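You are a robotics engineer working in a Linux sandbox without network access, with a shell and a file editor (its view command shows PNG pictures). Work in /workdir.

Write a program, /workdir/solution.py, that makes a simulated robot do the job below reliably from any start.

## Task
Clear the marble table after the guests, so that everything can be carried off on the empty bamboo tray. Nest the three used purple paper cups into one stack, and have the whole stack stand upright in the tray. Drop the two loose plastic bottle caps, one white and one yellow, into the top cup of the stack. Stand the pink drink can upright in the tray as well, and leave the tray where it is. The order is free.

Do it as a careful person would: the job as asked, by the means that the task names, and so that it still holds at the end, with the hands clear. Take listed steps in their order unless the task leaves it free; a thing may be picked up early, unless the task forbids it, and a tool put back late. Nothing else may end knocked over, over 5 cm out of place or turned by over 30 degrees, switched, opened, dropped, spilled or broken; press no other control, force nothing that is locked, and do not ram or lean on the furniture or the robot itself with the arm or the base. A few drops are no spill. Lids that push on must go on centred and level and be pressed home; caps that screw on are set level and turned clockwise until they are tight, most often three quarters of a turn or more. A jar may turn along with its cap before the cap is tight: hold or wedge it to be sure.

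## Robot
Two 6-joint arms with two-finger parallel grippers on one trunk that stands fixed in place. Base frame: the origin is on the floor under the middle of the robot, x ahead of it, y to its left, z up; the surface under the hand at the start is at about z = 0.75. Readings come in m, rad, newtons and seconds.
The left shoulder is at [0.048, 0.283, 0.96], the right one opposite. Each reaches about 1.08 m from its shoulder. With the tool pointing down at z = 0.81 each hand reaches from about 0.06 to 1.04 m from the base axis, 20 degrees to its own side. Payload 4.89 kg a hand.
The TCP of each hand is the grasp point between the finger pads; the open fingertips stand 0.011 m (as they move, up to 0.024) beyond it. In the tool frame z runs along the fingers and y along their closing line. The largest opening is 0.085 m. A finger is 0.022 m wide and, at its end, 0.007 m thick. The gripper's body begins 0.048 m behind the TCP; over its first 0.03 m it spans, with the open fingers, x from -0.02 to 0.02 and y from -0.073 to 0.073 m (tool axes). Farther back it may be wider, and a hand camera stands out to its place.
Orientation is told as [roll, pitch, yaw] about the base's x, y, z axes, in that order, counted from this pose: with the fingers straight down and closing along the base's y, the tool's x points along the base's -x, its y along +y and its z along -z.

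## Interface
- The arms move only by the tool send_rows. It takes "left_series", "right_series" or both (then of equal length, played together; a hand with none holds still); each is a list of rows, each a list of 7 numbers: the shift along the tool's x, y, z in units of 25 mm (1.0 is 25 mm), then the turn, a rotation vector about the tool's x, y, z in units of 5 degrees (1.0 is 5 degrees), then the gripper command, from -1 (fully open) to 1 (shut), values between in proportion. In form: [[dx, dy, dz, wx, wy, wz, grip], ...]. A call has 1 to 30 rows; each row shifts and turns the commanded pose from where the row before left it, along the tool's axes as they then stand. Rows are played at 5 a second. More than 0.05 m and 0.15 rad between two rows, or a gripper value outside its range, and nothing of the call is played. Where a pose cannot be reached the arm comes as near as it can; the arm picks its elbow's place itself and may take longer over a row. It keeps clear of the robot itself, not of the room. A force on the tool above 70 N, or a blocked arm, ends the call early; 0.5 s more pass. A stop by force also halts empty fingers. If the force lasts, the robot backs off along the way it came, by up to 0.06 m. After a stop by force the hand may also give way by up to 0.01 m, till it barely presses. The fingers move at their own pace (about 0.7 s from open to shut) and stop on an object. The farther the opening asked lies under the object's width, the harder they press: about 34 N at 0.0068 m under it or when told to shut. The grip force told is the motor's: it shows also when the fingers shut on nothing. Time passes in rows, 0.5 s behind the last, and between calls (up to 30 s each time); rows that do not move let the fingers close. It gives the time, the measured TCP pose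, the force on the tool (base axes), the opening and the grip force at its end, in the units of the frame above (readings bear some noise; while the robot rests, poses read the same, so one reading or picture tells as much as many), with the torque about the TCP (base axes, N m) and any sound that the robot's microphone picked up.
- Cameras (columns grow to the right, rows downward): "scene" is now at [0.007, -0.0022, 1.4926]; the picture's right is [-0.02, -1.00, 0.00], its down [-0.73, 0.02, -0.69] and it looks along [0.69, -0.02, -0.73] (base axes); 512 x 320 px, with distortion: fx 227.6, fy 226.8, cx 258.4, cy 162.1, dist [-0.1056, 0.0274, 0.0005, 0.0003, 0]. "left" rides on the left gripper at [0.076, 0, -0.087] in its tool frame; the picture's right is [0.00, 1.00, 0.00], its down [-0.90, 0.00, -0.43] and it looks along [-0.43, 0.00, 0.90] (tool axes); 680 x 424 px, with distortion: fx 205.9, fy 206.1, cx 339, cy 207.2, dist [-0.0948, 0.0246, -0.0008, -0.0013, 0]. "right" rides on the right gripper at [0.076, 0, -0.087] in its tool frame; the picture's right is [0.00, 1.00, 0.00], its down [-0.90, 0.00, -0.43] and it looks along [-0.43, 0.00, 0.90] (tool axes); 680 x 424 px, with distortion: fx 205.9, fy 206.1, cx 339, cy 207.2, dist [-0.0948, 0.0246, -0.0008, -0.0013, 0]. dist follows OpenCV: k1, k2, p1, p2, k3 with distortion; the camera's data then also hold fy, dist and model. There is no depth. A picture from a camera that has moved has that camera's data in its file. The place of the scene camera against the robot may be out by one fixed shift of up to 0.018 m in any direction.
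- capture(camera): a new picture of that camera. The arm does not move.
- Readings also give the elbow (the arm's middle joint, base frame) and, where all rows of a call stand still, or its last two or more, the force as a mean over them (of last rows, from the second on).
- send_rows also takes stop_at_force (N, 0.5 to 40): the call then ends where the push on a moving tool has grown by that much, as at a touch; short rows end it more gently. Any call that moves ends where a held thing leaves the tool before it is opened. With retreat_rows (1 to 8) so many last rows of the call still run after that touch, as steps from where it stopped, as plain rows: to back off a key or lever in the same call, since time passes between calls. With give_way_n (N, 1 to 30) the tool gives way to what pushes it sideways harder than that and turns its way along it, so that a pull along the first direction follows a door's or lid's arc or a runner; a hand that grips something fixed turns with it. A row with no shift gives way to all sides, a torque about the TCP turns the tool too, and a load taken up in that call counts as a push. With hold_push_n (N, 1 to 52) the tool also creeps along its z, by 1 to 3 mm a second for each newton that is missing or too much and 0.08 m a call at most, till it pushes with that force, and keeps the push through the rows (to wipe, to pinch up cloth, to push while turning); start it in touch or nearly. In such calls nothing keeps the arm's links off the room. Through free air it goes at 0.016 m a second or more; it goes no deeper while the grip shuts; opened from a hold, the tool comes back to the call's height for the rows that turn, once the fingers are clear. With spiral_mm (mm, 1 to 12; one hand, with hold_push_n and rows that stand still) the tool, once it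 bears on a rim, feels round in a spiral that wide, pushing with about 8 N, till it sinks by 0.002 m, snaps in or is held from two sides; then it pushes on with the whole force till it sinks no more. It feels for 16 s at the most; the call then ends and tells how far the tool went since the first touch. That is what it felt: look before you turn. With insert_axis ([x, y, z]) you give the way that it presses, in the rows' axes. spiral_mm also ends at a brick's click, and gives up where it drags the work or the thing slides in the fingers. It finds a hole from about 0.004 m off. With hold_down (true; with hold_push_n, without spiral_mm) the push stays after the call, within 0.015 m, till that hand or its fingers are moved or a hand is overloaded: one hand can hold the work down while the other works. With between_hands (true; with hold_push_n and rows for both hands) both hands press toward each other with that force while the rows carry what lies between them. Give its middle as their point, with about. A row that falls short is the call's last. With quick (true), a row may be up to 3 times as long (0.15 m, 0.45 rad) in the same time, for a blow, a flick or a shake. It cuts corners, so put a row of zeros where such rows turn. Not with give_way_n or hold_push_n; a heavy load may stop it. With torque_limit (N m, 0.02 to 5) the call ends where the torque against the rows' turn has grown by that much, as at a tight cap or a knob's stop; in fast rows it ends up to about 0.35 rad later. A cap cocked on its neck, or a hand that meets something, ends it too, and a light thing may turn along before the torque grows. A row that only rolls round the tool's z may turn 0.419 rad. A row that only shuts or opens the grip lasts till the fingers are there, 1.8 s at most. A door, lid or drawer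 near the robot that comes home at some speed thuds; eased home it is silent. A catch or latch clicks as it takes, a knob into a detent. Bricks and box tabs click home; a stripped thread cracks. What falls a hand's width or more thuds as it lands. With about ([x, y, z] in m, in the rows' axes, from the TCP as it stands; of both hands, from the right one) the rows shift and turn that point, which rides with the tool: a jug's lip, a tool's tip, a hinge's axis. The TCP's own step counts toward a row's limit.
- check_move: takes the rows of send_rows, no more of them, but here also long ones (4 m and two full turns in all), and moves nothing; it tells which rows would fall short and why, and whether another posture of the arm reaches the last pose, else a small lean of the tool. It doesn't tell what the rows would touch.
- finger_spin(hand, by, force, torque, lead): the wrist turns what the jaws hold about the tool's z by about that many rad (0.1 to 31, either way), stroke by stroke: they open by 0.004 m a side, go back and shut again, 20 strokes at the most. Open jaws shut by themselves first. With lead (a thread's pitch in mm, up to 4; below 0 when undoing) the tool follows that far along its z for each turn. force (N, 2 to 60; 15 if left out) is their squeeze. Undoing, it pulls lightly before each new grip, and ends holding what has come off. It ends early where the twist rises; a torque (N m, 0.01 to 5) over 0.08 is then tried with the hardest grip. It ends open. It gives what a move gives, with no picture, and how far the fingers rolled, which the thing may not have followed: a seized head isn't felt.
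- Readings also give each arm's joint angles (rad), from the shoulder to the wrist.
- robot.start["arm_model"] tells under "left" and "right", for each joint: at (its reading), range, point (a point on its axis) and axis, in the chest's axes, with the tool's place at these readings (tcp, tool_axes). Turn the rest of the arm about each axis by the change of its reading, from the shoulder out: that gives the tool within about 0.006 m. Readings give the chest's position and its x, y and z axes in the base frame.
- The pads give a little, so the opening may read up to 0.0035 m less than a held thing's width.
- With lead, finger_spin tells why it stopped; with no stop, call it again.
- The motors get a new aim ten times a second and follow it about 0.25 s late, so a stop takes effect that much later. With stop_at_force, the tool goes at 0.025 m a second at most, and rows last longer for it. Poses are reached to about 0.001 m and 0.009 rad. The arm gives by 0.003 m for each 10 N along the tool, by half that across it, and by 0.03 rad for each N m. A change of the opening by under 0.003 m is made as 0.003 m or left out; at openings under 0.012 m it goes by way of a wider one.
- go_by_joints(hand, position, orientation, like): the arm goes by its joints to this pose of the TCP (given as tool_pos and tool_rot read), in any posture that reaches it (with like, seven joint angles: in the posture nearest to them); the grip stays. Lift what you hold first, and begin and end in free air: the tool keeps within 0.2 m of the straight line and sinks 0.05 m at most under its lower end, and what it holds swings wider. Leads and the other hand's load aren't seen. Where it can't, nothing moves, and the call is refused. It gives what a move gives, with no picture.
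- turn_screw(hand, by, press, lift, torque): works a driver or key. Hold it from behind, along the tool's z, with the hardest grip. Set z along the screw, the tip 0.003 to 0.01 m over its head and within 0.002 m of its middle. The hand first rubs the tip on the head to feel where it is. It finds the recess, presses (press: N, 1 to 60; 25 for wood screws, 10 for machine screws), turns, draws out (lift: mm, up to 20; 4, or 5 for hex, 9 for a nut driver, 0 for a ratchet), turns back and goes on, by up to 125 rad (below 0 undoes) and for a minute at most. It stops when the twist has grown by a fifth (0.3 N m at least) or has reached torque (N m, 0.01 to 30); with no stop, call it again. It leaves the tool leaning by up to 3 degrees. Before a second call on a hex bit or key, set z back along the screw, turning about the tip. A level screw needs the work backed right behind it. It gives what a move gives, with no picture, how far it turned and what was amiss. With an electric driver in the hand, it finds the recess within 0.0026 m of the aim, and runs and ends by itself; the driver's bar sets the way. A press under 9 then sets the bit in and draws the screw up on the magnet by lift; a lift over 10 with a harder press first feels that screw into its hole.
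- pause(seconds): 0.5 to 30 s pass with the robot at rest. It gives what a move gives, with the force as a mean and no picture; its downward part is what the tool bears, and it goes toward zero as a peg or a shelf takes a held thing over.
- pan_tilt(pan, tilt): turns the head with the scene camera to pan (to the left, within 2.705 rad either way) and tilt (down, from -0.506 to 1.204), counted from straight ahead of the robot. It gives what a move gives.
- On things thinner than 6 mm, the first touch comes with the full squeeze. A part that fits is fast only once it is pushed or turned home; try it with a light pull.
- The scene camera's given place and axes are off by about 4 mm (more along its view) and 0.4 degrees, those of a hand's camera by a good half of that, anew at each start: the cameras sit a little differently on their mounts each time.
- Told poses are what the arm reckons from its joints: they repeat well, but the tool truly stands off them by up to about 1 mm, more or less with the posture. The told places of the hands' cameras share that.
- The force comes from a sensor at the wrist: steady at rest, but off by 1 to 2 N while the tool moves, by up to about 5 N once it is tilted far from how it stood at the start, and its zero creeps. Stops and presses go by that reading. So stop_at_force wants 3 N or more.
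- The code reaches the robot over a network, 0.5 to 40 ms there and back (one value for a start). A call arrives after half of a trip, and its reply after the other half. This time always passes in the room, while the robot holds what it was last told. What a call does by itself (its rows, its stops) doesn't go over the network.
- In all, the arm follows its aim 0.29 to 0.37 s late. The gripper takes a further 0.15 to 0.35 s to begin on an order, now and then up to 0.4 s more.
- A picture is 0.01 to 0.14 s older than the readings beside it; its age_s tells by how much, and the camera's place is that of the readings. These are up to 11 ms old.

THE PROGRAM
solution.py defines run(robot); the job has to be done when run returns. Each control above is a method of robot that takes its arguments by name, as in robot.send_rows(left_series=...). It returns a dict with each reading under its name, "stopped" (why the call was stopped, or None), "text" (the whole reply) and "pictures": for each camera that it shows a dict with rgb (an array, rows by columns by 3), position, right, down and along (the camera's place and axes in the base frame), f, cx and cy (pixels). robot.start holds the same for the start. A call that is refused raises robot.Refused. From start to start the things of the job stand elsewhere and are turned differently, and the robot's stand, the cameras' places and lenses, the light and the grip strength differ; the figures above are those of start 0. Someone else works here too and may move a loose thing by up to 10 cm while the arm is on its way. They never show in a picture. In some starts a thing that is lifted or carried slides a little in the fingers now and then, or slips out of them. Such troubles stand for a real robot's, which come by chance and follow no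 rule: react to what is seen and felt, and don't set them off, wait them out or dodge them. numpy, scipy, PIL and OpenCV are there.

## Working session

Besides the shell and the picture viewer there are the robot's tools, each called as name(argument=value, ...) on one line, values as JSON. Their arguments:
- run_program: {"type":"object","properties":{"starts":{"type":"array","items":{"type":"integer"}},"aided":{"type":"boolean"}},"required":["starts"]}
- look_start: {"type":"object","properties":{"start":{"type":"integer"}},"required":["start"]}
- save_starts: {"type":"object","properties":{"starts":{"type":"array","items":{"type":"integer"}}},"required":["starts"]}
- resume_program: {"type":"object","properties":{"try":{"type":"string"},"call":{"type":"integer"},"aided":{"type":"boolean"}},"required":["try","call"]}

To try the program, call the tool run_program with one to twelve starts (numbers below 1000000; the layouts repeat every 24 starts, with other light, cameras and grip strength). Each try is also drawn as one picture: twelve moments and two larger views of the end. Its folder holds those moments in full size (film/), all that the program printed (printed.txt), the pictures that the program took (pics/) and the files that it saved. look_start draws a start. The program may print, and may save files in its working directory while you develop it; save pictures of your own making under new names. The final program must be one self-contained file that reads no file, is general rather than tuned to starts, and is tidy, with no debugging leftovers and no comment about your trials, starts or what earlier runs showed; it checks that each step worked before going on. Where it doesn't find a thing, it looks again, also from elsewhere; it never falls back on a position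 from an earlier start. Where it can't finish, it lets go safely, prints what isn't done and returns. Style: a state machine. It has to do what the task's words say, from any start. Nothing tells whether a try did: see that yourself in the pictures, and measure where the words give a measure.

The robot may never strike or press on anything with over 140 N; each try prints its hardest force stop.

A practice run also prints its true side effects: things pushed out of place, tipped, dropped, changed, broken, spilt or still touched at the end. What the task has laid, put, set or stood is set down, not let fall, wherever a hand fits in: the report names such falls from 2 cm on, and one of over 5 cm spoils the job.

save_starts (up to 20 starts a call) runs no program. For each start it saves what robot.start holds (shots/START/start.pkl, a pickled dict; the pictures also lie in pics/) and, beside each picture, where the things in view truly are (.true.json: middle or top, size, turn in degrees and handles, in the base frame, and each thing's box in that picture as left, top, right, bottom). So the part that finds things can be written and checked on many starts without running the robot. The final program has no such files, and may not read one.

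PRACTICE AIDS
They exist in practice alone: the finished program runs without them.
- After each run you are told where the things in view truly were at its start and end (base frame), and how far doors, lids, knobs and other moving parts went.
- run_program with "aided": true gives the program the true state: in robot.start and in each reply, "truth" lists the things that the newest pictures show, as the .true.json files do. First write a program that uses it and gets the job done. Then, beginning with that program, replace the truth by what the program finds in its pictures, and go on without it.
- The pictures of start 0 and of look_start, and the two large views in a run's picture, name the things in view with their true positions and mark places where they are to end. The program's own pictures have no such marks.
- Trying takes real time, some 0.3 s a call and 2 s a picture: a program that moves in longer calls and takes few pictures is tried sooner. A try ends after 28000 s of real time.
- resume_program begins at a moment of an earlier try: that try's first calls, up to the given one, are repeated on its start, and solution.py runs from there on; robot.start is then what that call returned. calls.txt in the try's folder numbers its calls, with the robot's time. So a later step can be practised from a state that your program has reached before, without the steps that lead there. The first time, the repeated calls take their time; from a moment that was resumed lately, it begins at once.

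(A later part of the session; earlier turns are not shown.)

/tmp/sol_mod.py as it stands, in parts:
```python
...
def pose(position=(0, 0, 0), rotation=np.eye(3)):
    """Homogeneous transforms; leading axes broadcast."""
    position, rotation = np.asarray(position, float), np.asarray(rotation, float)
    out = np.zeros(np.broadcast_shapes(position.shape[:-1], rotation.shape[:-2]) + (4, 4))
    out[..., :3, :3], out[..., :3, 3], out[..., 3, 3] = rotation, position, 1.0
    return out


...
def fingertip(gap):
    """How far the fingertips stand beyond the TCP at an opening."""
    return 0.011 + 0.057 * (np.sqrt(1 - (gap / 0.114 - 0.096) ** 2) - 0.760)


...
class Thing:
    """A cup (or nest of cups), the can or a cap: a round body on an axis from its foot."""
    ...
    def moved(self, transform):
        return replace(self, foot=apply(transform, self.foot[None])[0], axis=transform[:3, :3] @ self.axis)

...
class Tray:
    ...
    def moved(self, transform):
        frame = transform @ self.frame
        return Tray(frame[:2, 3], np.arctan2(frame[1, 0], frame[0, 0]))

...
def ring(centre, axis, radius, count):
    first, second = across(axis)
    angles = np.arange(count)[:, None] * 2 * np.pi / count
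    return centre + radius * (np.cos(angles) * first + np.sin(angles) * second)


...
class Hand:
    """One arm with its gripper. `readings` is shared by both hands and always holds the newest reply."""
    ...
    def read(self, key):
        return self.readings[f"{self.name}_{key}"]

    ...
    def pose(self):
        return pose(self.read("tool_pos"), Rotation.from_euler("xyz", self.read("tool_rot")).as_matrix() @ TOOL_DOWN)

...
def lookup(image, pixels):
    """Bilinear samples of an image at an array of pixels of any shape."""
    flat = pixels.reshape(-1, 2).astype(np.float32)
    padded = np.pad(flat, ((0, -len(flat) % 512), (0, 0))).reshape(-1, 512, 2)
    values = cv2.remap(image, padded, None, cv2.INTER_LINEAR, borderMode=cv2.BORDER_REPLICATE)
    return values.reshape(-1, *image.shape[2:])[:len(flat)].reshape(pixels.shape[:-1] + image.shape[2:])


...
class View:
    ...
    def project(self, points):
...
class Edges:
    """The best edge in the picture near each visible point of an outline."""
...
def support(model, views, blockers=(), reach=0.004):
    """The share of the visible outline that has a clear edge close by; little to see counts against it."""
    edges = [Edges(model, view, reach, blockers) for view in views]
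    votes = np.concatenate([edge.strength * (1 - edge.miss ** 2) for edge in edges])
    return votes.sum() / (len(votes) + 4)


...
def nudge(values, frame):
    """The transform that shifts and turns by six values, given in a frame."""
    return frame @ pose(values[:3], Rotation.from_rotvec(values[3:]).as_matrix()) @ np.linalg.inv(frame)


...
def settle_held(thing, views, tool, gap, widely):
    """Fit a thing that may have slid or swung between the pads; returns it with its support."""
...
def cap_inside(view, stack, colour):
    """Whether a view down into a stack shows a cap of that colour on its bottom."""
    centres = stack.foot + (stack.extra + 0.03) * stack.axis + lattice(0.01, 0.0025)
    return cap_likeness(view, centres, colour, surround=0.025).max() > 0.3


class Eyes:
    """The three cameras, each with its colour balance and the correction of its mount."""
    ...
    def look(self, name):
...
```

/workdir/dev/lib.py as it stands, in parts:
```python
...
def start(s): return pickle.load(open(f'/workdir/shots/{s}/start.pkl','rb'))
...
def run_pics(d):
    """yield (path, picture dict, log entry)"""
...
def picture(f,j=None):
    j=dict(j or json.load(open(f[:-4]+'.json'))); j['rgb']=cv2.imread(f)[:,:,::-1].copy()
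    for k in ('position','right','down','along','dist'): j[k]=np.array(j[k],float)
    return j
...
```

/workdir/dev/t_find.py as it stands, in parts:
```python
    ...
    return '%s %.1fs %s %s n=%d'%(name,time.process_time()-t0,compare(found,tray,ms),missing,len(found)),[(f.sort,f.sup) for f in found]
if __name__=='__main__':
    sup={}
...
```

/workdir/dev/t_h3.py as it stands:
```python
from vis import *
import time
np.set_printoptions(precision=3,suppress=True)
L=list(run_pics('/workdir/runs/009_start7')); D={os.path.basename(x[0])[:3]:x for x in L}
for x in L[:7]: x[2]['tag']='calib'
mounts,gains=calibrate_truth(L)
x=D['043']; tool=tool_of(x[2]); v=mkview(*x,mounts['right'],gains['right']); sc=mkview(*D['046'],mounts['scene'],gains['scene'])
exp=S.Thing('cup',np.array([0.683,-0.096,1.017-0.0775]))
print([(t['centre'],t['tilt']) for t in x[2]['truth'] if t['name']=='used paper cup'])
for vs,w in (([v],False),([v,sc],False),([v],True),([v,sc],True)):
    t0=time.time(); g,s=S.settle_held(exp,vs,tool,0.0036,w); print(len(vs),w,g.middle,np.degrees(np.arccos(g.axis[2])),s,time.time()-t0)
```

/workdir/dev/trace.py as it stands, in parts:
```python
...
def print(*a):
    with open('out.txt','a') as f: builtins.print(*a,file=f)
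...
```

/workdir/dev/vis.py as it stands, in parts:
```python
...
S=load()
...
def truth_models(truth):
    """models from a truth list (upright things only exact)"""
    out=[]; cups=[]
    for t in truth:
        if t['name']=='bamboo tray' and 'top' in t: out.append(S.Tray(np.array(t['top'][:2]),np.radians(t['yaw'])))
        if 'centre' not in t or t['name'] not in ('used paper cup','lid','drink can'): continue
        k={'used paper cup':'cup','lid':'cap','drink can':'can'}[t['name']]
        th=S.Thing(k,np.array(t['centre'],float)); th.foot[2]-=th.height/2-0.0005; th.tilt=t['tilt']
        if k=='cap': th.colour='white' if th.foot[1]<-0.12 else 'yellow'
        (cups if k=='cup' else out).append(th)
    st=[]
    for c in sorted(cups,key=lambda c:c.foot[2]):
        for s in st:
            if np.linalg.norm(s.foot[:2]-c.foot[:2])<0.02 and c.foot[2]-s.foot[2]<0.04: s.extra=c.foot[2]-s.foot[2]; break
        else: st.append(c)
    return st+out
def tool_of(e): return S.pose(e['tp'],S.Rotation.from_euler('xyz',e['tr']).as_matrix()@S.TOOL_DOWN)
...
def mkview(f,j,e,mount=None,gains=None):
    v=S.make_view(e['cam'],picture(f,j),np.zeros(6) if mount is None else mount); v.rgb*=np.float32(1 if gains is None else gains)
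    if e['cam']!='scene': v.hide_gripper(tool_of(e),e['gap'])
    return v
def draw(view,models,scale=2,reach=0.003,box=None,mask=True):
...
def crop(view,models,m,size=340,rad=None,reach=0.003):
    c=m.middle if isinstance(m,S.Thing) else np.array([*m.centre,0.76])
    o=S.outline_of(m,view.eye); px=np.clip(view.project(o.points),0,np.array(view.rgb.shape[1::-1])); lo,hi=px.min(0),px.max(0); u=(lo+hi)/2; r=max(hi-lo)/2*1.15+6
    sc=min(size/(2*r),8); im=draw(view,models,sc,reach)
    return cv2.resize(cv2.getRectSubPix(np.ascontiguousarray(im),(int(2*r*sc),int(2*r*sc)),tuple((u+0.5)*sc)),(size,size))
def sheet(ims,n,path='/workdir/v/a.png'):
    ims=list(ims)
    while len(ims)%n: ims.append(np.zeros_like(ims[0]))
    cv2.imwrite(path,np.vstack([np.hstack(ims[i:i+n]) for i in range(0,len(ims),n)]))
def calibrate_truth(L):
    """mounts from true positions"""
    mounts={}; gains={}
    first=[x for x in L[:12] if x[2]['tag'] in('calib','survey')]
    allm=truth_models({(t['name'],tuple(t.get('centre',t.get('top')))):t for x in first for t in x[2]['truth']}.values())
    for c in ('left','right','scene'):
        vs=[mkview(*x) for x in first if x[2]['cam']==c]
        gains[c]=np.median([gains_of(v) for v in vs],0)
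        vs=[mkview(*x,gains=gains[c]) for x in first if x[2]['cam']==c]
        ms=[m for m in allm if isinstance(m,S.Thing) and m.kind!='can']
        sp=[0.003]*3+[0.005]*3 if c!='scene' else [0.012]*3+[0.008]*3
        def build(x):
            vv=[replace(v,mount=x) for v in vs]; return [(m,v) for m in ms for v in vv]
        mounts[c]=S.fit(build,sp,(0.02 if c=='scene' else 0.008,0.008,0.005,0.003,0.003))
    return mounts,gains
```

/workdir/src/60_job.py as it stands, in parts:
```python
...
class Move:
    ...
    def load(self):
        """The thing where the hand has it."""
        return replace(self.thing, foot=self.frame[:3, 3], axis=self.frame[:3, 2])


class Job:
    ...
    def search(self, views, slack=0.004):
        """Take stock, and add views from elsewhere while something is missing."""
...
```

```bash
cd /workdir && cut -c1-260 runs/010_start9/out.txt | grep -vE "check_hold|lay_route" | tail -40; cat runs/010_start9/printed.txt | tail; ls runs/010_start9/pics | grep png | tail -70 | tr '\n' ' '
```

```text
 120.1 #90 check_goal (0.3s) ('cupx2', [0.64, -0.074, 0.828], 0) -> lower
 124.0 #92 lower (0.3s) ('cup', [0.64, -0.074, 0.974], 0) gap 0.0048 bite 0.032 err[2.0, -0.0, -1.0]/0
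 129.0 #93 lower (0.0s) ('cup', [0.64, -0.074, 0.878], 0) gap 0.0048 bite 0.032 err[-1.0, 1.0, 35.0]/0
 132.1 #95 let_go (0.0s) in set()
 137.5 #100 survey (0.8s) ('cupx3', [0.639, -0.074, 0.828], 0)err[-2.0, 1.0, 1.0]/0 ('can', [0.65, 0.288, 0.808], 0)err[-1.0, -1.0, 0.0]/0 ('white', [0.589, -0.351, 0.758], 0)err[-1.0, 1.0, 0.0]/0 ('yellow', [0.609, 0.088, 0.758], 0)err[-1.0, -0.0, 0.0]/0 ('tr
 137.5 #100 choose (0.0s) ('white', [0.589, -0.351, 0.758], 0) right spin 0 flipped False cost 0.000
 147.5 #106 approach (0.1s) ('white', [0.59, -0.352, 0.758], 0) err[-0.0, 0.0, 0.0]/0
 150.6 #108 grasp (0.0s) ('white', [0.59, -0.352, 0.782], 0) gap 0.0404 bite 0.153 err[-0.0, 0.0, 25.0]/0
 157.1 #114 check_goal (0.3s) ('cupx3', [0.639, -0.074, 0.828], 0) -> carry
 159.7 #118 check_goal (0.3s) ('cupx3', [0.639, -0.074, 0.828], 0) -> lower
 161.6 #119 lower (0.0s) ('white', [0.639, -0.074, 0.954], 0) gap 0.0404 bite 0.153 err[-1.0, 1.0, -21.0]/0
 166.4 #123 let_go (0.1s) in {'white'}
 171.8 #128 survey (0.8s) ('cupx3', [0.639, -0.074, 0.828], 0)err[-2.0, 1.0, 1.0]/0 ('can', [0.65, 0.288, 0.808], 0)err[-1.0, -1.0, 0.0]/0 ('yellow', [0.609, 0.088, 0.758], 0)err[-1.0, -0.0, 0.0]/0 ('tray', [1.012, 0.036], 96) missing [] in {'white'}
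 171.8 #128 choose (0.0s) ('yellow', [0.609, 0.088, 0.758], 0) left spin 345 flipped False cost 0.000
 182.1 #134 approach (0.1s) ('yellow', [0.609, 0.088, 0.758], 0) err[-1.0, 0.0, 0.0]/0
 185.2 #136 grasp (0.0s) ('yellow', [0.609, 0.088, 0.782], 0) gap 0.0404 bite 0.153 err[-1.0, 0.0, 25.0]/0
 190.8 #142 check_goal (0.3s) ('cupx3', [0.639, -0.074, 0.828], 0) -> carry
 193.4 #146 check_goal (0.3s) ('cupx3', [0.639, -0.074, 0.828], 0) -> lower
 195.2 #147 lower (0.0s) ('yellow', [0.639, -0.074, 0.955], 0) gap 0.0404 bite 0.153 err[-1.0, 2.0, -20.0]/0
 200.2 #151 let_go (0.1s) in {'white'}
 248.5 #173 survey (6.7s) ('cupx3', [0.641, -0.074, 0.828], 0)err[-0.0, 1.0, 1.0]/0 ('can', [0.65, 0.289, 0.808], 0)err[-1.0, 0.0, 0.0]/0 ('tray', [1.013, 0.037], 96) missing ['yellow'] in {'white'}
 248.5 #173 choose (1.5s) ('can', [0.65, 0.289, 0.808], 0) left spin 0 flipped False cost 0.000
 258.2 #178 approach (0.1s) ('can', [0.656, 0.288, 0.808], 0) err[5.0, -1.0, 0.0]/0
 261.4 #180 grasp (0.0s) ('can', [0.656, 0.288, 0.833], 0) gap 0.0652 bite 0.088 err[5.0, -1.0, 26.0]/0
 266.2 #188 check_goal (0.1s) ('tray', [1.013, 0.037], 96) -> carry
 269.2 #193 check_goal (0.1s) ('tray', [1.013, 0.037], 96) -> lower
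 274.2 #195 lower (0.1s) ('can', [0.976, 0.101, 0.812], 0) gap 0.0652 bite 0.088 err[3.0, -1.0, -2.0]/0
 277.5 #197 let_go (0.0s) in {'white'}
 323.7 #219 survey (3.9s) ('cupx3', [0.641, -0.074, 0.828], 0)err[-0.0, 1.0, 1.0]/0 ('can', [0.972, 0.101, 0.814], 0)err[-1.0, -1.0, 1.0]/0 ('tray', [1.013, 0.037], 96) missing ['yellow'] in {'white'}
 323.7 #219 choose (0.2s) ('cupx3', [0.641, -0.074, 0.828], 0) right spin 14 flipped True cost 0.000
 344.2 #227 approach (0.2s) ('cupx3', [0.641, -0.075, 0.828], 0) err[-0.0, -0.0, 1.0]/0
 347.4 #229 grasp (0.0s) ('cupx3', [0.641, -0.075, 0.853], 0) gap 0.0704 bite 0.110 err[-0.0, -1.0, -8.0]/0
 351.7 #237 check_goal (0.2s) ('tray', [1.013, 0.037], 96) -> carry
 354.8 #242 check_goal (0.2s) ('tray', [1.013, 0.037], 96) -> lower
 359.8 #244 lower (0.1s) ('cupx3', [0.99, -0.036, 0.833], 0) gap 0.0704 bite 0.110 err[-2.0, -1.0, 0.0]/0
 363.1 #246 let_go (0.0s) in {'white'}
 410.8 #268 survey (3.8s) ('cupx3', [0.991, -0.035, 0.834], 0)err[-1.0, -0.0, 1.0]/0 ('can', [0.972, 0.101, 0.814], 0)err[-1.0, -1.0, 1.0]/0 ('tray', [1.013, 0.037], 96) missing ['yellow'] in {'white'}
 410.8 #268 choose (0.0s) 
 416.6 #273 finish (0.1s) 
Not done: not found: yellow
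['Not done: not found: yellow']
134_right.png 135_scene.png 140_right.png 144_left.png 145_right.png 146_scene.png 149_left.png 151_left.png 159_left.png 160_right.png 161_scene.png 163_left.png 164_right.png 165_scene.png 170_left.png 174_left.png 175_right.png 176_scene.png 179_left.png 183_right.png 186_left.png 190_right.png 193_left.png 196_left.png 198_left.png 200_left.png 204_left.png 207_left.png 209_left.png 210_left.png 211_right.png 212_scene.png 214_left.png 215_left.png 216_right.png 217_scene.png 219_left.png 225_left.png 226_right.png 227_scene.png 230_left.png 233_right.png 237_left.png 240_right.png 244_left.png 246_left.png 252_right.png 254_right.png 258_right.png 260_right.png 262_right.png 263_left.png 264_right.png 265_scene.png 267_right.png 268_left.png 269_right.png 270_scene.png 272_right.png 280_left.png 281_right.png 282_scene.png 285_left.png 288_right.png 292_left.png 295_right.png 298_left.png 302_left.png 303_right.png 304_scene.png 
```

```bash
cd /workdir && cat mont.py; python - <<'E'
import sys; sys.path.insert(0,'dev')
from lib import *
L=list(run_pics('runs/010_start9'))
for f,j,e in L:
    if e['tag'] in('let_go',) or (e['tag']=='survey' and 200<e['t']<250): print(os.path.basename(f),e['tag'],e['t'],e['n'],np.round(j['position'],3),[(t['centre'],t['tilt']) for t in e['truth'] if t['name']=='lid'])
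E
```

```text
import sys,cv2,numpy as np
out=sys.argv[1]; n=int(sys.argv[2]); fs=sys.argv[3:]
ims=[]
for f in fs:
    im=cv2.imread(f); im=cv2.resize(im,(680,424)) if im.shape[:2]!=(424,680) else im
    cv2.putText(im,'/'.join(f.split('/')[-3:]).replace('pics/',''),(4,14),0,0.45,(0,255,255),1); ims.append(im)
while len(ims)%n: ims.append(np.zeros_like(ims[0]))
M=np.vstack([np.hstack(ims[i:i+n]) for i in range(0,len(ims),n)])
if M.shape[1]>1400: M=cv2.resize(M,None,fx=1400/M.shape[1],fy=1400/M.shape[1],interpolation=cv2.INTER_AREA)
cv2.imwrite(out,M)
140_right.png let_go 166.4 123 [ 0.641 -0.075  1.139] [([0.64, -0.075, 0.8], 0), ([0.61, 0.088, 0.757], 0)]
170_left.png let_go 200.2 151 [ 0.638 -0.076  1.138] [([0.64, -0.076, 0.815], 0)]
174_left.png survey 206.2 154 [0.434 0.271 1.294] [([0.64, -0.076, 0.815], 0)]
175_right.png survey 206.2 155 [ 0.436 -0.272  1.294] [([0.64, -0.076, 0.815], 0)]
176_scene.png survey 206.2 156 [0.008 0.005 1.494] []
179_left.png survey 212.3 159 [0.696 0.152 1.177] []
183_right.png survey 220.0 162 [ 0.381 -0.26   1.235] []
186_left.png survey 227.4 165 [0.378 0.295 1.234] []
190_right.png survey 235.4 168 [ 0.632 -0.216  1.235] [([0.64, -0.076, 0.815], 0)]
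193_left.png survey 243.8 171 [0.63  0.337 1.234] [([0.64, -0.076, 0.815], 0)]
196_left.png survey 248.5 173 [ 0.64  -0.075  1.138] [([0.64, -0.076, 0.815], 0)]
```

```bash
cd /workdir && python - <<'E'
import cv2,numpy as np
ims=[]
for n in ('140_right','170_left','196_left'):
    im=cv2.imread(f'runs/010_start9/pics/{n}.png'); ims.append(cv2.resize(im[40:180,270:410],None,fx=3,fy=3,interpolation=cv2.INTER_CUBIC))
cv2.imwrite('v/a.png',np.hstack(ims))
E
```

```text
(no output)
```

View /workdir/v/a.png

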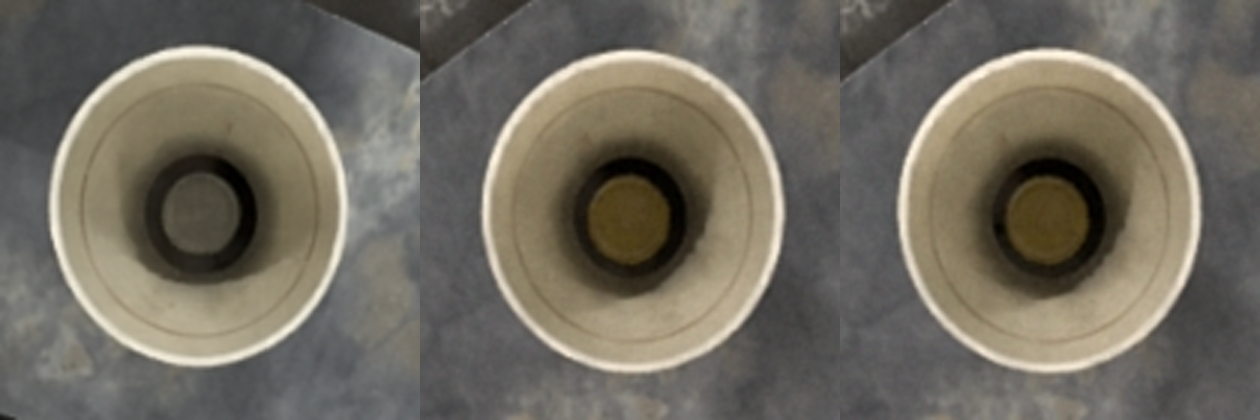

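```bash
cd /workdir && python - <<'E'
import re
s=open('dev/vis.py').read()
s=s.replace("first=[x for x in L[:12] if x[2]['tag'] in('calib','survey')]","first=[x for x in L[:12] if x[2]['tag'] in('calib','survey','begin')]")
open('dev/vis.py','w').write(s)
E
cat > dev/t_inside.py <<'E'
from vis import *
np.set_printoptions(precision=2,suppress=True,linewidth=170)
ims=[]
for r in sorted(glob.glob('/workdir/runs/01*')):
    L=list(run_pics(r)); mounts,gains=calibrate_truth(L)
    for x in L:
        if x[2]['tag']!='let_go': continue
        c=x[2]['cam']; v=mkview(*x,mounts[c],gains[c])
        st=min([m for m in truth_models(x[2]['truth']) if getattr(m,'kind','')=='cup'],key=lambda m:np.linalg.norm((m.foot-v.eye)[:2]))
        st.extra=0.031
        cen=st.foot+(st.extra+0.03)*st.axis
        def logs(rad): 
            a=np.log(S.lookup(v.rgb,v.project(S.ring(cen,S.UP,rad,12)))+3); return np.median(a,0)
        a,b,c2=logs(0.009),logs(0.025),logs(0.045)
        f=lambda a:np.array([a[0]-a[1],a[2]-a[1],np.exp(a[1])])
        print(r[-11:],os.path.basename(x[0]),f(a),f(b),f(c2),[S.cap_inside(v,st,k) for k in S.CAP_COLOURS])
        u=v.project(cen); ims.append(cv2.resize(cv2.getRectSubPix(np.clip(v.rgb*1.5,0,255).astype(np.uint8),(70,70),tuple(u))[:,:,::-1],(140,140)))
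sheet(ims,8)
E
cd dev && python t_inside.py
```

```text
010_start12 203_right.png [ 0.09 -0.22 43.29] [ 0.1  -0.24 28.38] [  0.06  -0.15 118.94] [np.True_, np.False_]
010_start12 251_right.png [ 0.24 -1.11 44.61] [ 0.12 -0.23 22.78] [  0.07  -0.15 115.09] [np.False_, np.True_]
010_start13 132_right.png [ 0.06 -0.12 81.77] [ 0.1  -0.18 39.76] [  0.07  -0.15 112.75] [np.True_, np.False_]
010_start13 162_left.png [ 0.21 -0.65 60.5 ] [ 0.18 -0.58 11.51] [  0.09  -0.16 114.94] [np.False_, np.True_]
010_start14 147_right.png [ 0.11 -0.22 71.21] [ 0.12 -0.32 30.64] [  0.1   -0.22 125.28] [np.True_, np.False_]
010_start14 177_right.png [ 0.25 -1.22 71.2 ] [ 0.18 -0.36 28.27] [  0.1   -0.24 131.97] [np.False_, np.True_]
010_start15 134_right.png [ 0.05 -0.17 75.84] [ 0.13 -0.26 36.03] [  0.05  -0.2  132.33] [np.True_, np.False_]
010_start15 164_left.png [ 0.2  -0.76 55.05] [ 0.2  -0.46 12.91] [  0.09  -0.21 124.55] [np.False_, np.True_]
/010_start6 146_right.png [ 0.05 -0.15 86.39] [ 0.12 -0.24 39.42] [  0.06  -0.18 131.2 ] [np.True_, np.False_]
/010_start6 178_right.png [ 0.19 -0.94 75.63] [ 0.11 -0.22 35.47] [  0.07  -0.2  126.64] [np.False_, np.True_]
/010_start7 136_right.png [ 0.05 -0.08 97.87] [ 0.12 -0.17 45.94] [  0.04  -0.09 117.64] [np.True_, np.False_]
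/010_start7 166_right.png [ 0.17 -0.86 84.74] [ 0.11 -0.19 44.53] [  0.04  -0.13 118.61] [np.False_, np.True_]
/010_start8 184_left.png [ 0.08 -0.21 56.11] [ 0.16 -0.4  10.35] [  0.08  -0.23 129.06] [np.True_, np.False_]
/010_start8 213_left.png [ 0.2  -1.   50.67] [ 0.09 -0.49 10.  ] [  0.08  -0.23 117.62] [np.False_, np.True_]
/010_start9 140_right.png [ 0.06 -0.18 67.6 ] [ 0.15 -0.27 27.77] [  0.08  -0.22 108.93] [np.True_, np.False_]
/010_start9 170_left.png [ 0.2  -0.79 61.9 ] [ 0.17 -0.38 19.35] [  0.08  -0.24 112.26] [np.False_, np.False_]
```

View /workdir/v/a.png

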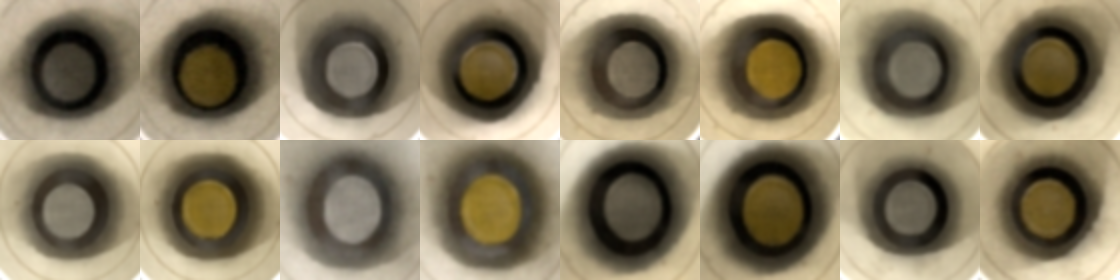

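```bash
cd /workdir/dev && cat > t_h4.py <<'E'
from vis import *
np.set_printoptions(precision=3,suppress=True)
L=list(run_pics('/workdir/runs/010_start12')); mounts,gains=calibrate_truth(L)
D={x[2]['n']:x for x in L}
V=lambda n: mkview(*D[n],mounts[D[n][2]['cam']],gains[D[n][2]['cam']])
print([(n,x[2]['cam'],x[2]['tag']) for n,x in D.items() if 70<n<92])
ims=[]
for n,ns,z in ((86,87,0.911),(73,74,1.031)):
    x=D[n]; tool=tool_of(x[2]); v=V(n); sc=V(ns)
    exp=S.Thing('cup',np.array([0.631,0.104,z-0.0775]) if n==86 else np.array([0.642,-0.021,z-0.0775]))
    for w in (False,True):
        g,s=S.settle_held(exp,[v,sc],tool,0.0049,w); print(w,g.middle,np.degrees(np.arccos(g.axis[2])),s,[(len(S.Edges(g,q,0.002).strength),round(S.support(g,[q],reach=0.002),2)) for q in (v,sc)])
        if n==86 or not w: ims+=[draw(v,[g],1),cv2.resize(crop(sc,[g],g,424),(424,424))]
cv2.imwrite('/workdir/v/a.png',np.vstack([np.hstack(ims[i:i+2]) for i in range(0,len(ims),2)]))
E
python t_h4.py; python t_h3.py
```

```text
[(71, 'right', 'check_hold'), (73, 'right', 'check_hold'), (74, 'scene', 'check_hold'), (75, 'left', 'check_goal'), (76, 'right', 'check_goal'), (77, 'scene', 'check_goal'), (79, 'right', 'check_hold'), (80, 'left', 'check_goal'), (81, 'right', 'check_goal'), (82, 'scene', 'check_goal'), (84, 'right', 'lower'), (86, 'right', 'lower'), (87, 'scene', 'lower'), (89, 'right', 'check_hold'), (90, 'scene', 'check_hold')]
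False [0.632 0.105 0.911] 0.9386603515316655 0.4546245095765753 [(49, np.float64(0.47)), (78, np.float64(0.36))]
True [0.632 0.105 0.911] 0.9386603515316655 0.4546245095765753 [(49, np.float64(0.47)), (78, np.float64(0.36))]
False [ 0.642 -0.02   1.031] 1.2970549561982596 0.46475296520425446 [(49, np.float64(0.51)), (81, np.float64(0.35))]
True [ 0.642 -0.02   1.031] 1.2970549561982596 0.46475296520425446 [(49, np.float64(0.51)), (81, np.float64(0.35))]
[([0.724, 0.023, 0.827], 0), ([0.67, -0.33, 0.827], 0), ([0.682, -0.182, 1.0], 61)]
1 False [ 0.692 -0.088  1.042] 17.92716675381105 0.4006205876711643 0.1899406909942627
2 False [ 0.659 -0.078  1.009] 17.963796037843146 0.25192416243457066 0.381655216217041
1 True [ 0.681 -0.18   0.999] 59.74447650726542 0.8603459684982961 0.33922481536865234
2 True [ 0.681 -0.181  1.   ] 59.74154220776023 0.8342151412439595 0.652198076248169
```

View /workdir/v/a.png

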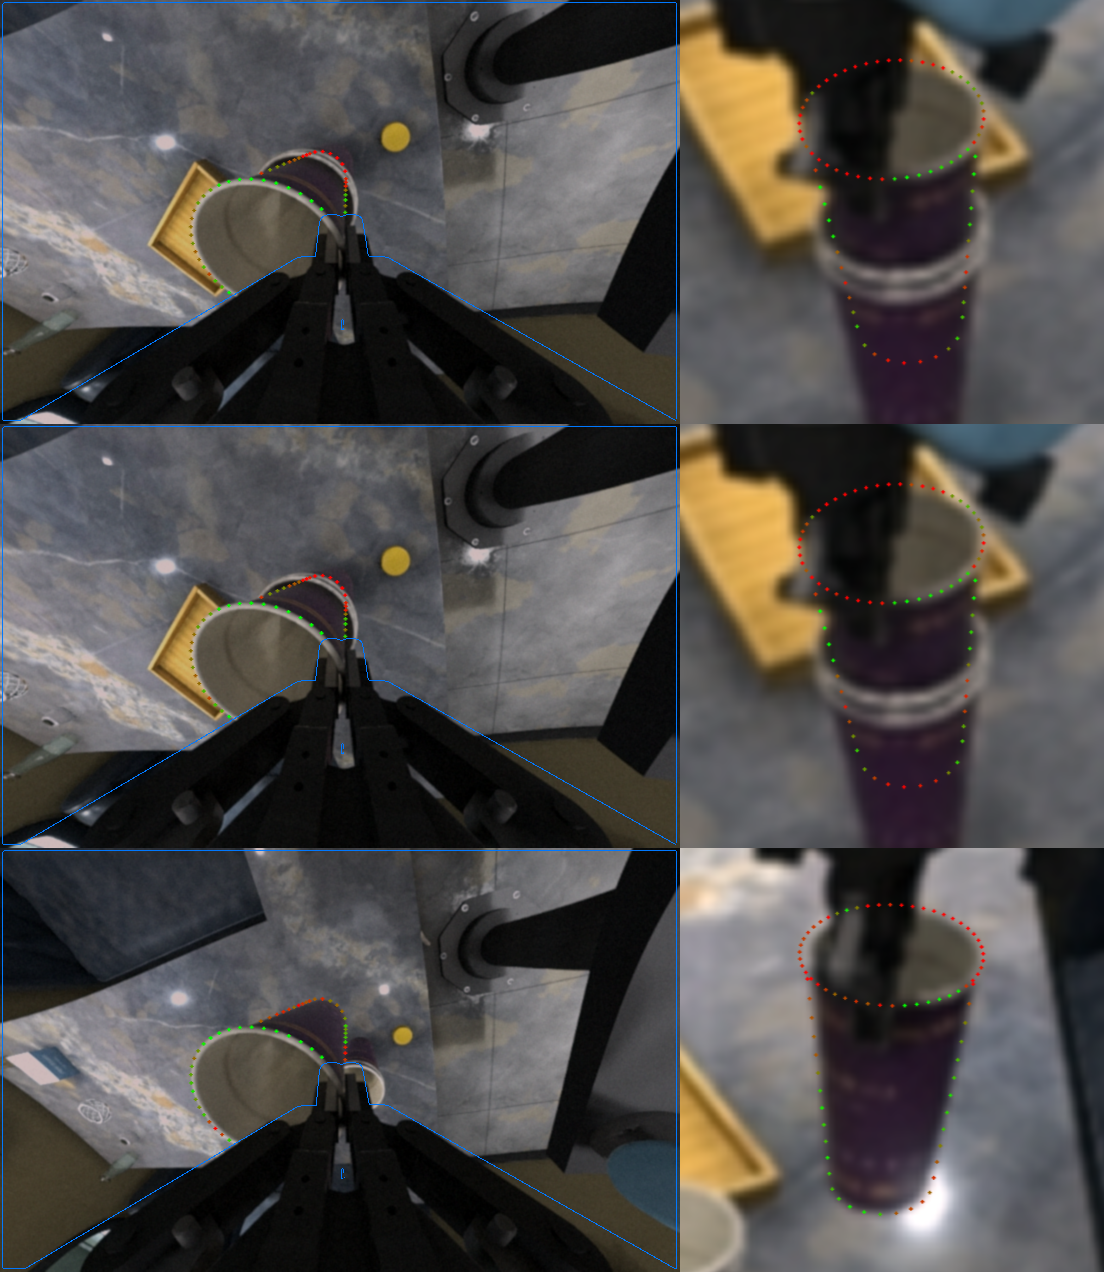

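```bash
cd /workdir/dev && cat >> vis.py <<'E'
import ast,re
class Replay:
    """Views exactly as the program had them."""
    def __init__(s,run):
        s.dir='/workdir/runs/'+run; s.L=list(run_pics(s.dir)); s.D={x[2]['n']:x for x in s.L}
        s.out=open(s.dir+'/out.txt').read()
        s.readings=dict(start(0)); s.start=s.readings
        s.hands=[S.Hand(s,h,s.readings) for h in S.HANDS]; s.eyes=S.Eyes(s,s.hands)
        for x in s.L[:3]: s.view(x[2]['n'])
        m=re.search(r'mounts (\{.*\})',s.out)
        s.eyes.mounts={k:np.array(v)/1000 for k,v in ast.literal_eval(m.group(1)).items()}
    def capture(s,camera): return {'pictures':{camera:picture(*s.cur[:2])}}
    def view(s,n):
        s.cur=s.D[n]; e=s.cur[2]
        for h,v in e['hands'].items():
            for k,a in zip(('tool_pos','tool_rot','finger_gap','joint angles'),v): s.readings[h+'_'+k]=a
        return s.eyes.look(e['cam'])
E
cat > t_h4.py <<'E'
from vis import *
np.set_printoptions(precision=3,suppress=True)
ims=[]
for run,n,ns,mid in (('010_start12',86,87,(0.631,0.104,0.911)),('010_start12',109,110,(0.517,0.155,1.031))):
    R=Replay(run)
    if n==109: n,ns=108,109
    x=R.D[n]; tool=tool_of(x[2]); v=R.view(n); sc=R.view(ns)
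    exp=S.Thing('cup',np.array(mid)-0.0775*S.UP)
    for w in (False,True):
        g,s=S.settle_held(exp,[v,sc],tool,0.0049,w); print(w,g.middle,np.degrees(np.arccos(g.axis[2])),s,[(len(S.Edges(g,q,0.002).strength),round(S.support(g,[q],reach=0.002),2)) for q in (v,sc)])
        if w: ims+=[draw(v,[g],1),cv2.resize(crop(sc,[g],g,424),(424,424))]
    print([(t['centre'],t['tilt']) for t in x[2]['truth'] if t['name']=='used paper cup'])
cv2.imwrite('/workdir/v/a.png',np.vstack([np.hstack(ims[i:i+2]) for i in range(0,len(ims),2)]))
E
python t_h4.py
```

```text
False [0.632 0.104 0.911] 0.9629955004949257 0.5360817303150288 [(49, np.float64(0.48)), (36, np.float64(0.47))]
True [0.678 0.134 0.944] 47.61587297147769 0.571493106470647 [(24, np.float64(0.55)), (9, np.float64(0.44))]
[([0.632, 0.106, 0.827], 0), ([0.633, 0.105, 0.909], 0), ([0.632, 0.106, 0.841], 0)]
False [0.519 0.154 1.035] 2.1649478532306476 0.5345940643121455 [(49, np.float64(0.36)), (48, np.float64(0.59))]
True [0.519 0.154 1.035] 2.1649478532306476 0.5345940643121455 [(49, np.float64(0.36)), (48, np.float64(0.59))]
[([-0.101, 0.435, 0.038], 84), ([0.509, 0.152, 1.041], 3), ([-0.099, 0.448, 0.039], 84)]
```

View /workdir/v/a.png

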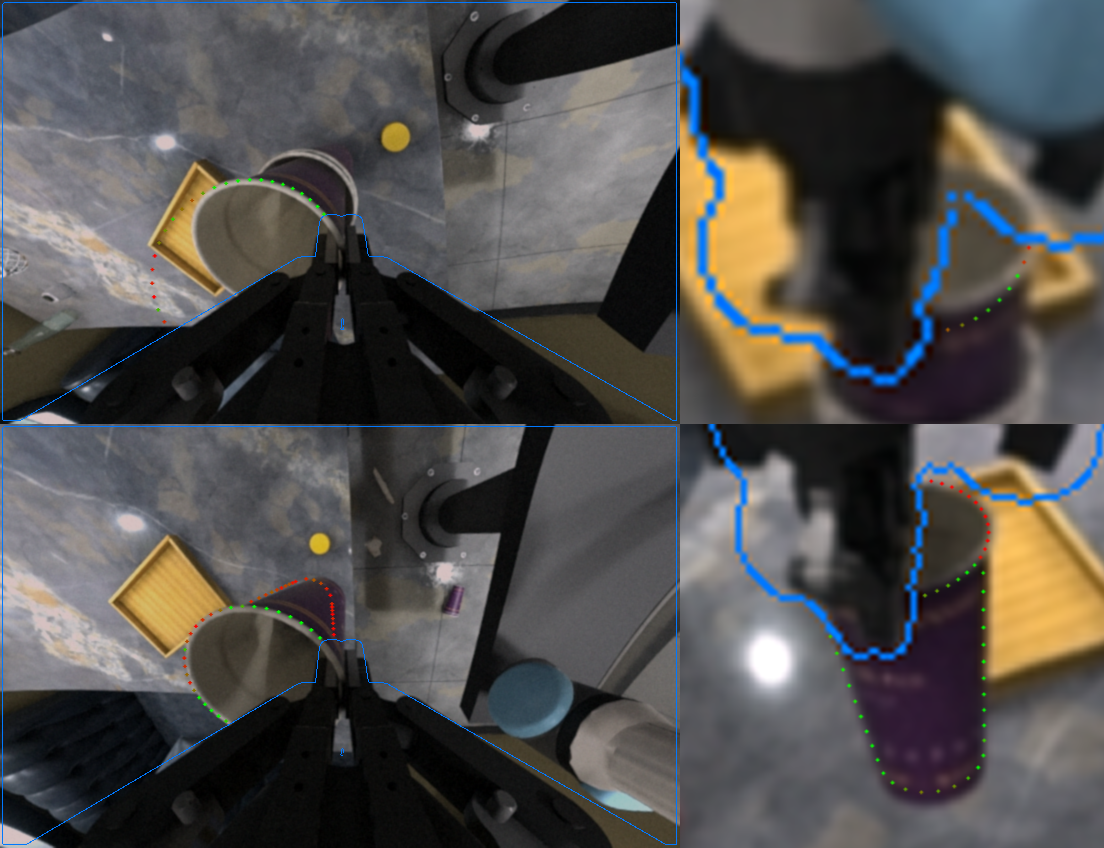

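```bash
cd /workdir/dev && cat > held_data.py <<'E'
from vis import *
NAMES={'cup':'used paper cup','can':'drink can'}
def held_cases(run):
    R=Replay(run); out=[]
    for m in re.finditer(r"#(\d+) (check_hold|lower) \S+ \('(cup|cupx2|cupx3|can)', (\[.*?\]), (\d+)\)",R.out):
        n=int(m.group(1)); kind=m.group(3)[:3]; cnt=int(m.group(3)[4:] or 1); mid=np.array(eval(m.group(4)))
        sc=None
        if n not in R.D: continue
        if R.D[n][2]['cam']=='scene': sc=n; n-=1
        if n not in R.D or R.D[n][2]['tag']!=m.group(2): continue
        e=R.D[n][2]
        if sc is None and n+3 in R.D and R.D[n+3][2]['tag']=='check_goal' and R.D[n+3][2]['t']==e['t']: sc=n+3
        ts=[t for t in e['truth'] if t['name']==NAMES[kind] and 'centre' in t]
        if sc: ts+=[t for t in R.D[sc][2]['truth'] if t['name']==NAMES[kind] and 'centre' in t]
        if not ts: continue
        t=min(ts,key=lambda t:np.linalg.norm(t['centre']-mid))
        if t['tilt']>1 or np.linalg.norm(t['centre']-mid)>0.014: continue
        th=S.Thing(kind,np.array(t['centre'],float)); th.foot[2]-=th.height/2-0.0005; th.extra=0.0155*(cnt-1)
        vs=[R.view(n)]+([R.view(sc)] if sc else [])
        out.append(dict(name=f'{run}#{n}',tag=m.group(2),views=[replace(v,rgb=np.clip(v.rgb,0,255).round().astype(np.uint8)) for v in vs],thing=th,tool=tool_of(e),gap=e['gap']))
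    return out
def all_held():
    out=[]
    for r in sorted(glob.glob('/workdir/runs/0[1-9]*')):
        f='/tmp/held_%s.pkl'%os.path.basename(r)
        if not os.path.exists(f): pickle.dump(held_cases(os.path.basename(r)),open(f,'wb'))
        out+=pickle.load(open(f,'rb'))
    return out
def views_of(c): return [replace(v,rgb=v.rgb.astype(np.float32)) for v in c['views']]
if __name__=='__main__':
    import collections
    C=all_held(); print(collections.Counter((c['thing'].kind,c['thing'].count,c['tag'],len(c['views'])) for c in C))
E
python held_data.py; nproc; free -g | head -2
```

```text
Counter({('cup', 1, 'check_hold', 1): 56, ('cup', 1, 'check_hold', 2): 35, ('cup', 1, 'lower', 1): 28, ('can', 1, 'check_hold', 1): 23, ('can', 1, 'check_hold', 2): 18, ('cup', 3, 'check_hold', 1): 17, ('cup', 3, 'check_hold', 2): 16, ('cup', 3, 'lower', 1): 7, ('can', 1, 'lower', 1): 5, ('cup', 1, 'lower', 2): 1, ('can', 1, 'lower', 2): 1})
2
               total        used        free      shared  buff/cache   available
Mem:               3           0           2           0           0           3
```

```bash
cd /workdir/dev && cat > t_h5.py <<'E'
import os; os.environ['OMP_NUM_THREADS']=os.environ['OPENBLAS_NUM_THREADS']='1'
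from held_data import *
from multiprocessing import Pool
cv2.setNumThreads(1)
np.set_printoptions(precision=1,suppress=True,linewidth=170)
C=[c for c in all_held() if c['tag']=='check_hold']
exec(os.environ.get('PATCH',''))
def one(i):
    c=C[i]; th=c['thing']; vs=views_of(c); rng=np.random.default_rng(i); res=[]
    tip=c['tool']@S.pose((0,0,S.fingertip(c['gap'])-0.003))
    for mode in (0,1):
        d=np.zeros(6)
        if mode: d[[0,2]]=rng.uniform(-0.008,0.008,2); d[4]=rng.uniform(-0.15,0.15)
        exp=th.moved(S.nudge(d,tip))
        g,s=S.settle_held(exp,vs,c['tool'],c['gap'],False)
        e=(g.foot-th.foot)*1000
        res.append((np.hypot(*e[:2]),abs(e[2]),np.degrees(np.arccos(min(1,g.axis[2]))),s))
    return res
if __name__=='__main__':
    with Pool(2) as p: R=np.array(p.map(one,range(len(C))))
    keys=[(c['thing'].kind,c['thing'].count,len(c['views'])) for c in C]
    for k in sorted(set(keys)):
        a=R[[q==k for q in keys]]
        print(k,len(a),*['| xy %s z %s tilt %s sup %s'%(*[np.percentile(a[:,m,j],[50,90,100]) for j in range(3)],np.percentile(a[:,m,3]*100,[0,50]).astype(int)) for m in (0,1)])
    if len(sys.argv)>1:
        ims=[]
        for i in np.argsort(-R[:,:,:3].max((1,2)))[:8]:
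            c=C[i]; print(c['name'],keys[i],R[i].ravel()); vs=views_of(c)
            g,s=S.settle_held(c['thing'],vs,c['tool'],c['gap'],False); ims.append(crop(vs[0],[g],g,340,reach=0.002))
        sheet(ims,4)
E
time python t_h5.py v
```

```text
('can', 1, 1) 23 | xy [2.7 4.5 5.7] z [1.4 2.1 2.1] tilt [1.  3.8 4.5] sup [64 69] | xy [3.6 5.9 7.5] z [1.5 2.3 5.4] tilt [1.8 4.  5.7] sup [60 69]
('can', 1, 2) 18 | xy [2.1 4.  4.1] z [1.1 1.7 2.2] tilt [1.1 1.5 4.1] sup [60 71] | xy [3.5 5.1 6.5] z [1.8 2.5 4. ] tilt [2.8 4.4 6.5] sup [61 72]
('cup', 1, 1) 56 | xy [1.  1.6 2.1] z [0.7 1.5 2.1] tilt [0.5 0.8 1.1] sup [64 80] | xy [1.3 2.8 6.1] z [1.  1.9 2.8] tilt [0.6 1.  1.8] sup [64 79]
('cup', 1, 2) 35 | xy [1.6 2.4 3.1] z [1.  1.3 1.5] tilt [0.6 1.  1.4] sup [53 80] | xy [1.4 3.  5.1] z [1.  1.4 1.9] tilt [0.7 1.  2.2] sup [53 79]
('cup', 3, 1) 17 | xy [1.8 2.7 3.3] z [0.9 1.5 1.7] tilt [0.4 0.7 1.6] sup [59 70] | xy [2.2 4.3 5.4] z [0.9 1.6 1.8] tilt [0.6 1.4 1.9] sup [56 66]
('cup', 3, 2) 16 | xy [1.9 2.6 2.7] z [1.3 2.1 2.5] tilt [0.4 0.5 0.6] sup [69 78] | xy [1.9 2.9 4.2] z [1.5 2.2 2.6] tilt [0.4 1.  1.2] sup [65 75]
010_start8#223 ('can', 1, 1) [3.4 2.1 0.9 0.7 7.5 2.  5.7 0.7]
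010_start12#325 ('can', 1, 2) [1.2 1.1 0.4 0.7 1.4 4.  6.5 0.6]
010_start8#232 ('can', 1, 2) [4.  1.8 1.1 0.7 6.5 1.8 4.  0.7]
010_start12#32 ('cup', 1, 1) [1.6 0.1 0.7 0.7 6.1 1.9 1.8 0.7]
010_start12#268 ('can', 1, 2) [3.5 1.7 1.5 0.8 6.1 2.1 4.5 0.8]
010_start12#261 ('can', 1, 1) [2.  0.7 0.5 0.7 6.  1.1 4.8 0.7]
010_start8#206 ('can', 1, 1) [4.5 1.8 1.2 0.8 6.  1.2 3.9 0.7]
010_start14#174 ('can', 1, 1) [5.7 1.5 4.4 0.7 5.4 1.4 3.9 0.8]
real	0m38.052s
user	1m12.617s
sys	0m0.196s
```

View /workdir/v/a.png

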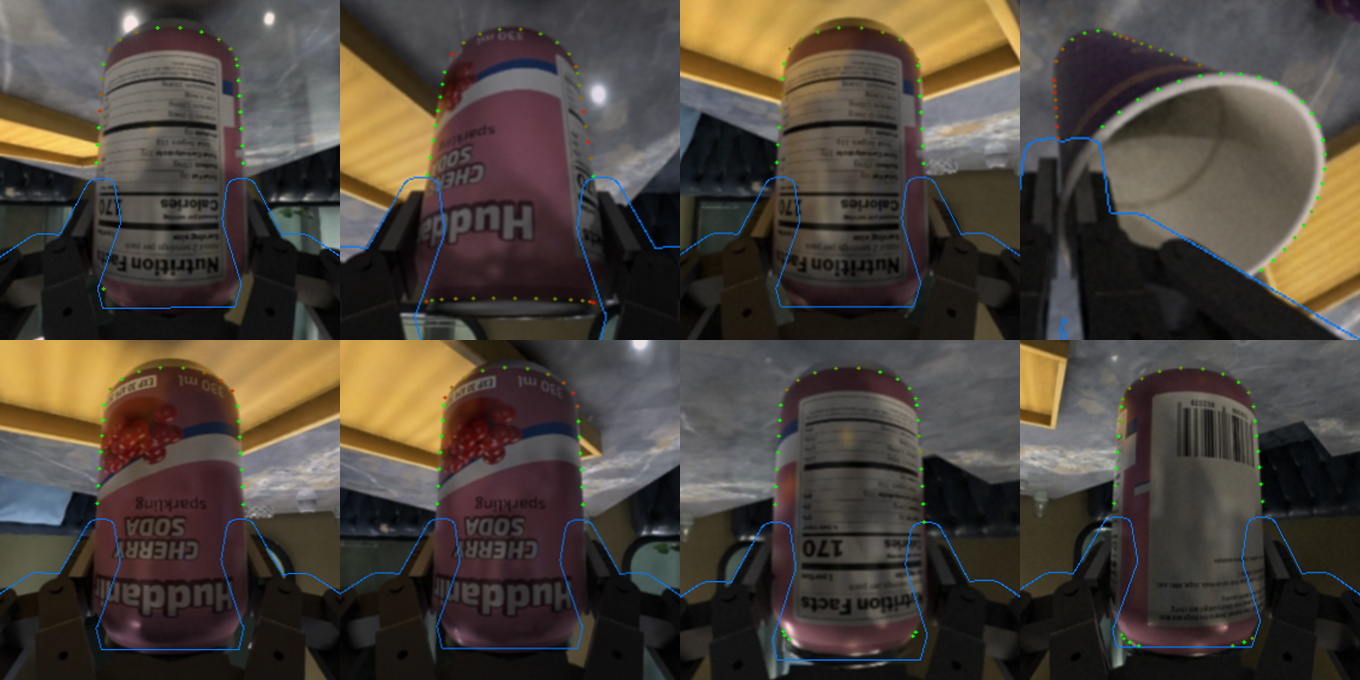

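```bash
cd /workdir/dev && for p in "S.PURPLE=0.7*S.PURPLE+0.5*S.CHANGE" "S.PURPLE=S.PURPLE-0.5*S.LIGHT" "S.PURPLE=S.PURPLE+0.5*S.CHANGE"; do echo "$p"; PATCH="$p" python t_h5.py | grep cup; done
```

```text
S.PURPLE=0.7*S.PURPLE+0.5*S.CHANGE
('cup', 1, 1) 56 | xy [1.2 1.8 2.1] z [1.  1.7 2.1] tilt [0.6 0.8 1. ] sup [76 88] | xy [1.3 2.3 2.9] z [1.1 1.7 2.5] tilt [0.6 0.9 1. ] sup [76 87]
('cup', 1, 2) 35 | xy [1.3 2.1 2.6] z [0.9 1.4 1.7] tilt [0.6 0.9 1.3] sup [72 89] | xy [1.4 2.3 3.2] z [1.  1.5 2. ] tilt [0.6 1.  1.3] sup [72 89]
('cup', 3, 1) 17 | xy [1.3 2.5 3.4] z [1.  1.5 1.7] tilt [0.3 0.5 1.1] sup [71 80] | xy [1.2 2.7 3.7] z [1.  1.7 1.9] tilt [0.4 0.6 0.6] sup [67 78]
('cup', 3, 2) 16 | xy [1.9 2.4 2.6] z [1.3 2.1 2.6] tilt [0.3 0.4 0.5] sup [74 84] | xy [1.8 2.8 3.1] z [1.4 2.  2.7] tilt [0.4 0.6 0.8] sup [72 81]
S.PURPLE=S.PURPLE-0.5*S.LIGHT
('cup', 1, 1) 56 | xy [1.2 1.8 2.1] z [0.9 1.6 2.1] tilt [0.6 0.8 1. ] sup [76 88] | xy [1.2 2.3 3.7] z [1.  1.7 2.5] tilt [0.6 0.8 1.2] sup [76 88]
('cup', 1, 2) 35 | xy [1.5 2.1 2.9] z [0.9 1.5 1.8] tilt [0.6 0.9 1.3] sup [71 89] | xy [1.7 2.6 3.1] z [1.  1.5 2.2] tilt [0.6 1.  1.4] sup [70 87]
('cup', 3, 1) 17 | xy [1.5 2.6 3.3] z [0.9 1.5 1.7] tilt [0.4 0.5 1. ] sup [67 77] | xy [1.7 2.7 3.8] z [1.  1.6 1.7] tilt [0.4 0.7 0.8] sup [63 77]
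('cup', 3, 2) 16 | xy [1.8 2.7 3. ] z [1.3 2.  2.6] tilt [0.4 0.5 0.5] sup [73 83] | xy [2.1 3.  3.3] z [1.3 1.8 2.6] tilt [0.4 0.8 0.9] sup [72 80]
S.PURPLE=S.PURPLE+0.5*S.CHANGE
('cup', 1, 1) 56 | xy [1.2 1.9 2.1] z [0.9 1.7 2.2] tilt [0.6 0.8 1. ] sup [80 91] | xy [1.3 2.1 2.7] z [1.1 1.8 2.4] tilt [0.6 0.8 1. ] sup [79 90]
('cup', 1, 2) 35 | xy [1.4 2.  2.5] z [0.9 1.4 1.7] tilt [0.6 0.9 1.3] sup [74 90] | xy [1.3 2.3 2.4] z [1.  1.4 2. ] tilt [0.6 1.  1.3] sup [74 90]
('cup', 3, 1) 17 | xy [1.4 2.6 3.2] z [0.9 1.5 1.7] tilt [0.3 0.5 1. ] sup [72 82] | xy [1.6 3.  5.6] z [1.  1.7 1.9] tilt [0.4 0.7 2.2] sup [68 80]
('cup', 3, 2) 16 | xy [1.7 2.5 2.6] z [1.3 2.1 2.6] tilt [0.4 0.5 0.6] sup [74 84] | xy [1.8 2.8 3.2] z [1.4 1.9 2.6] tilt [0.4 0.8 2. ] sup [73 82]
```

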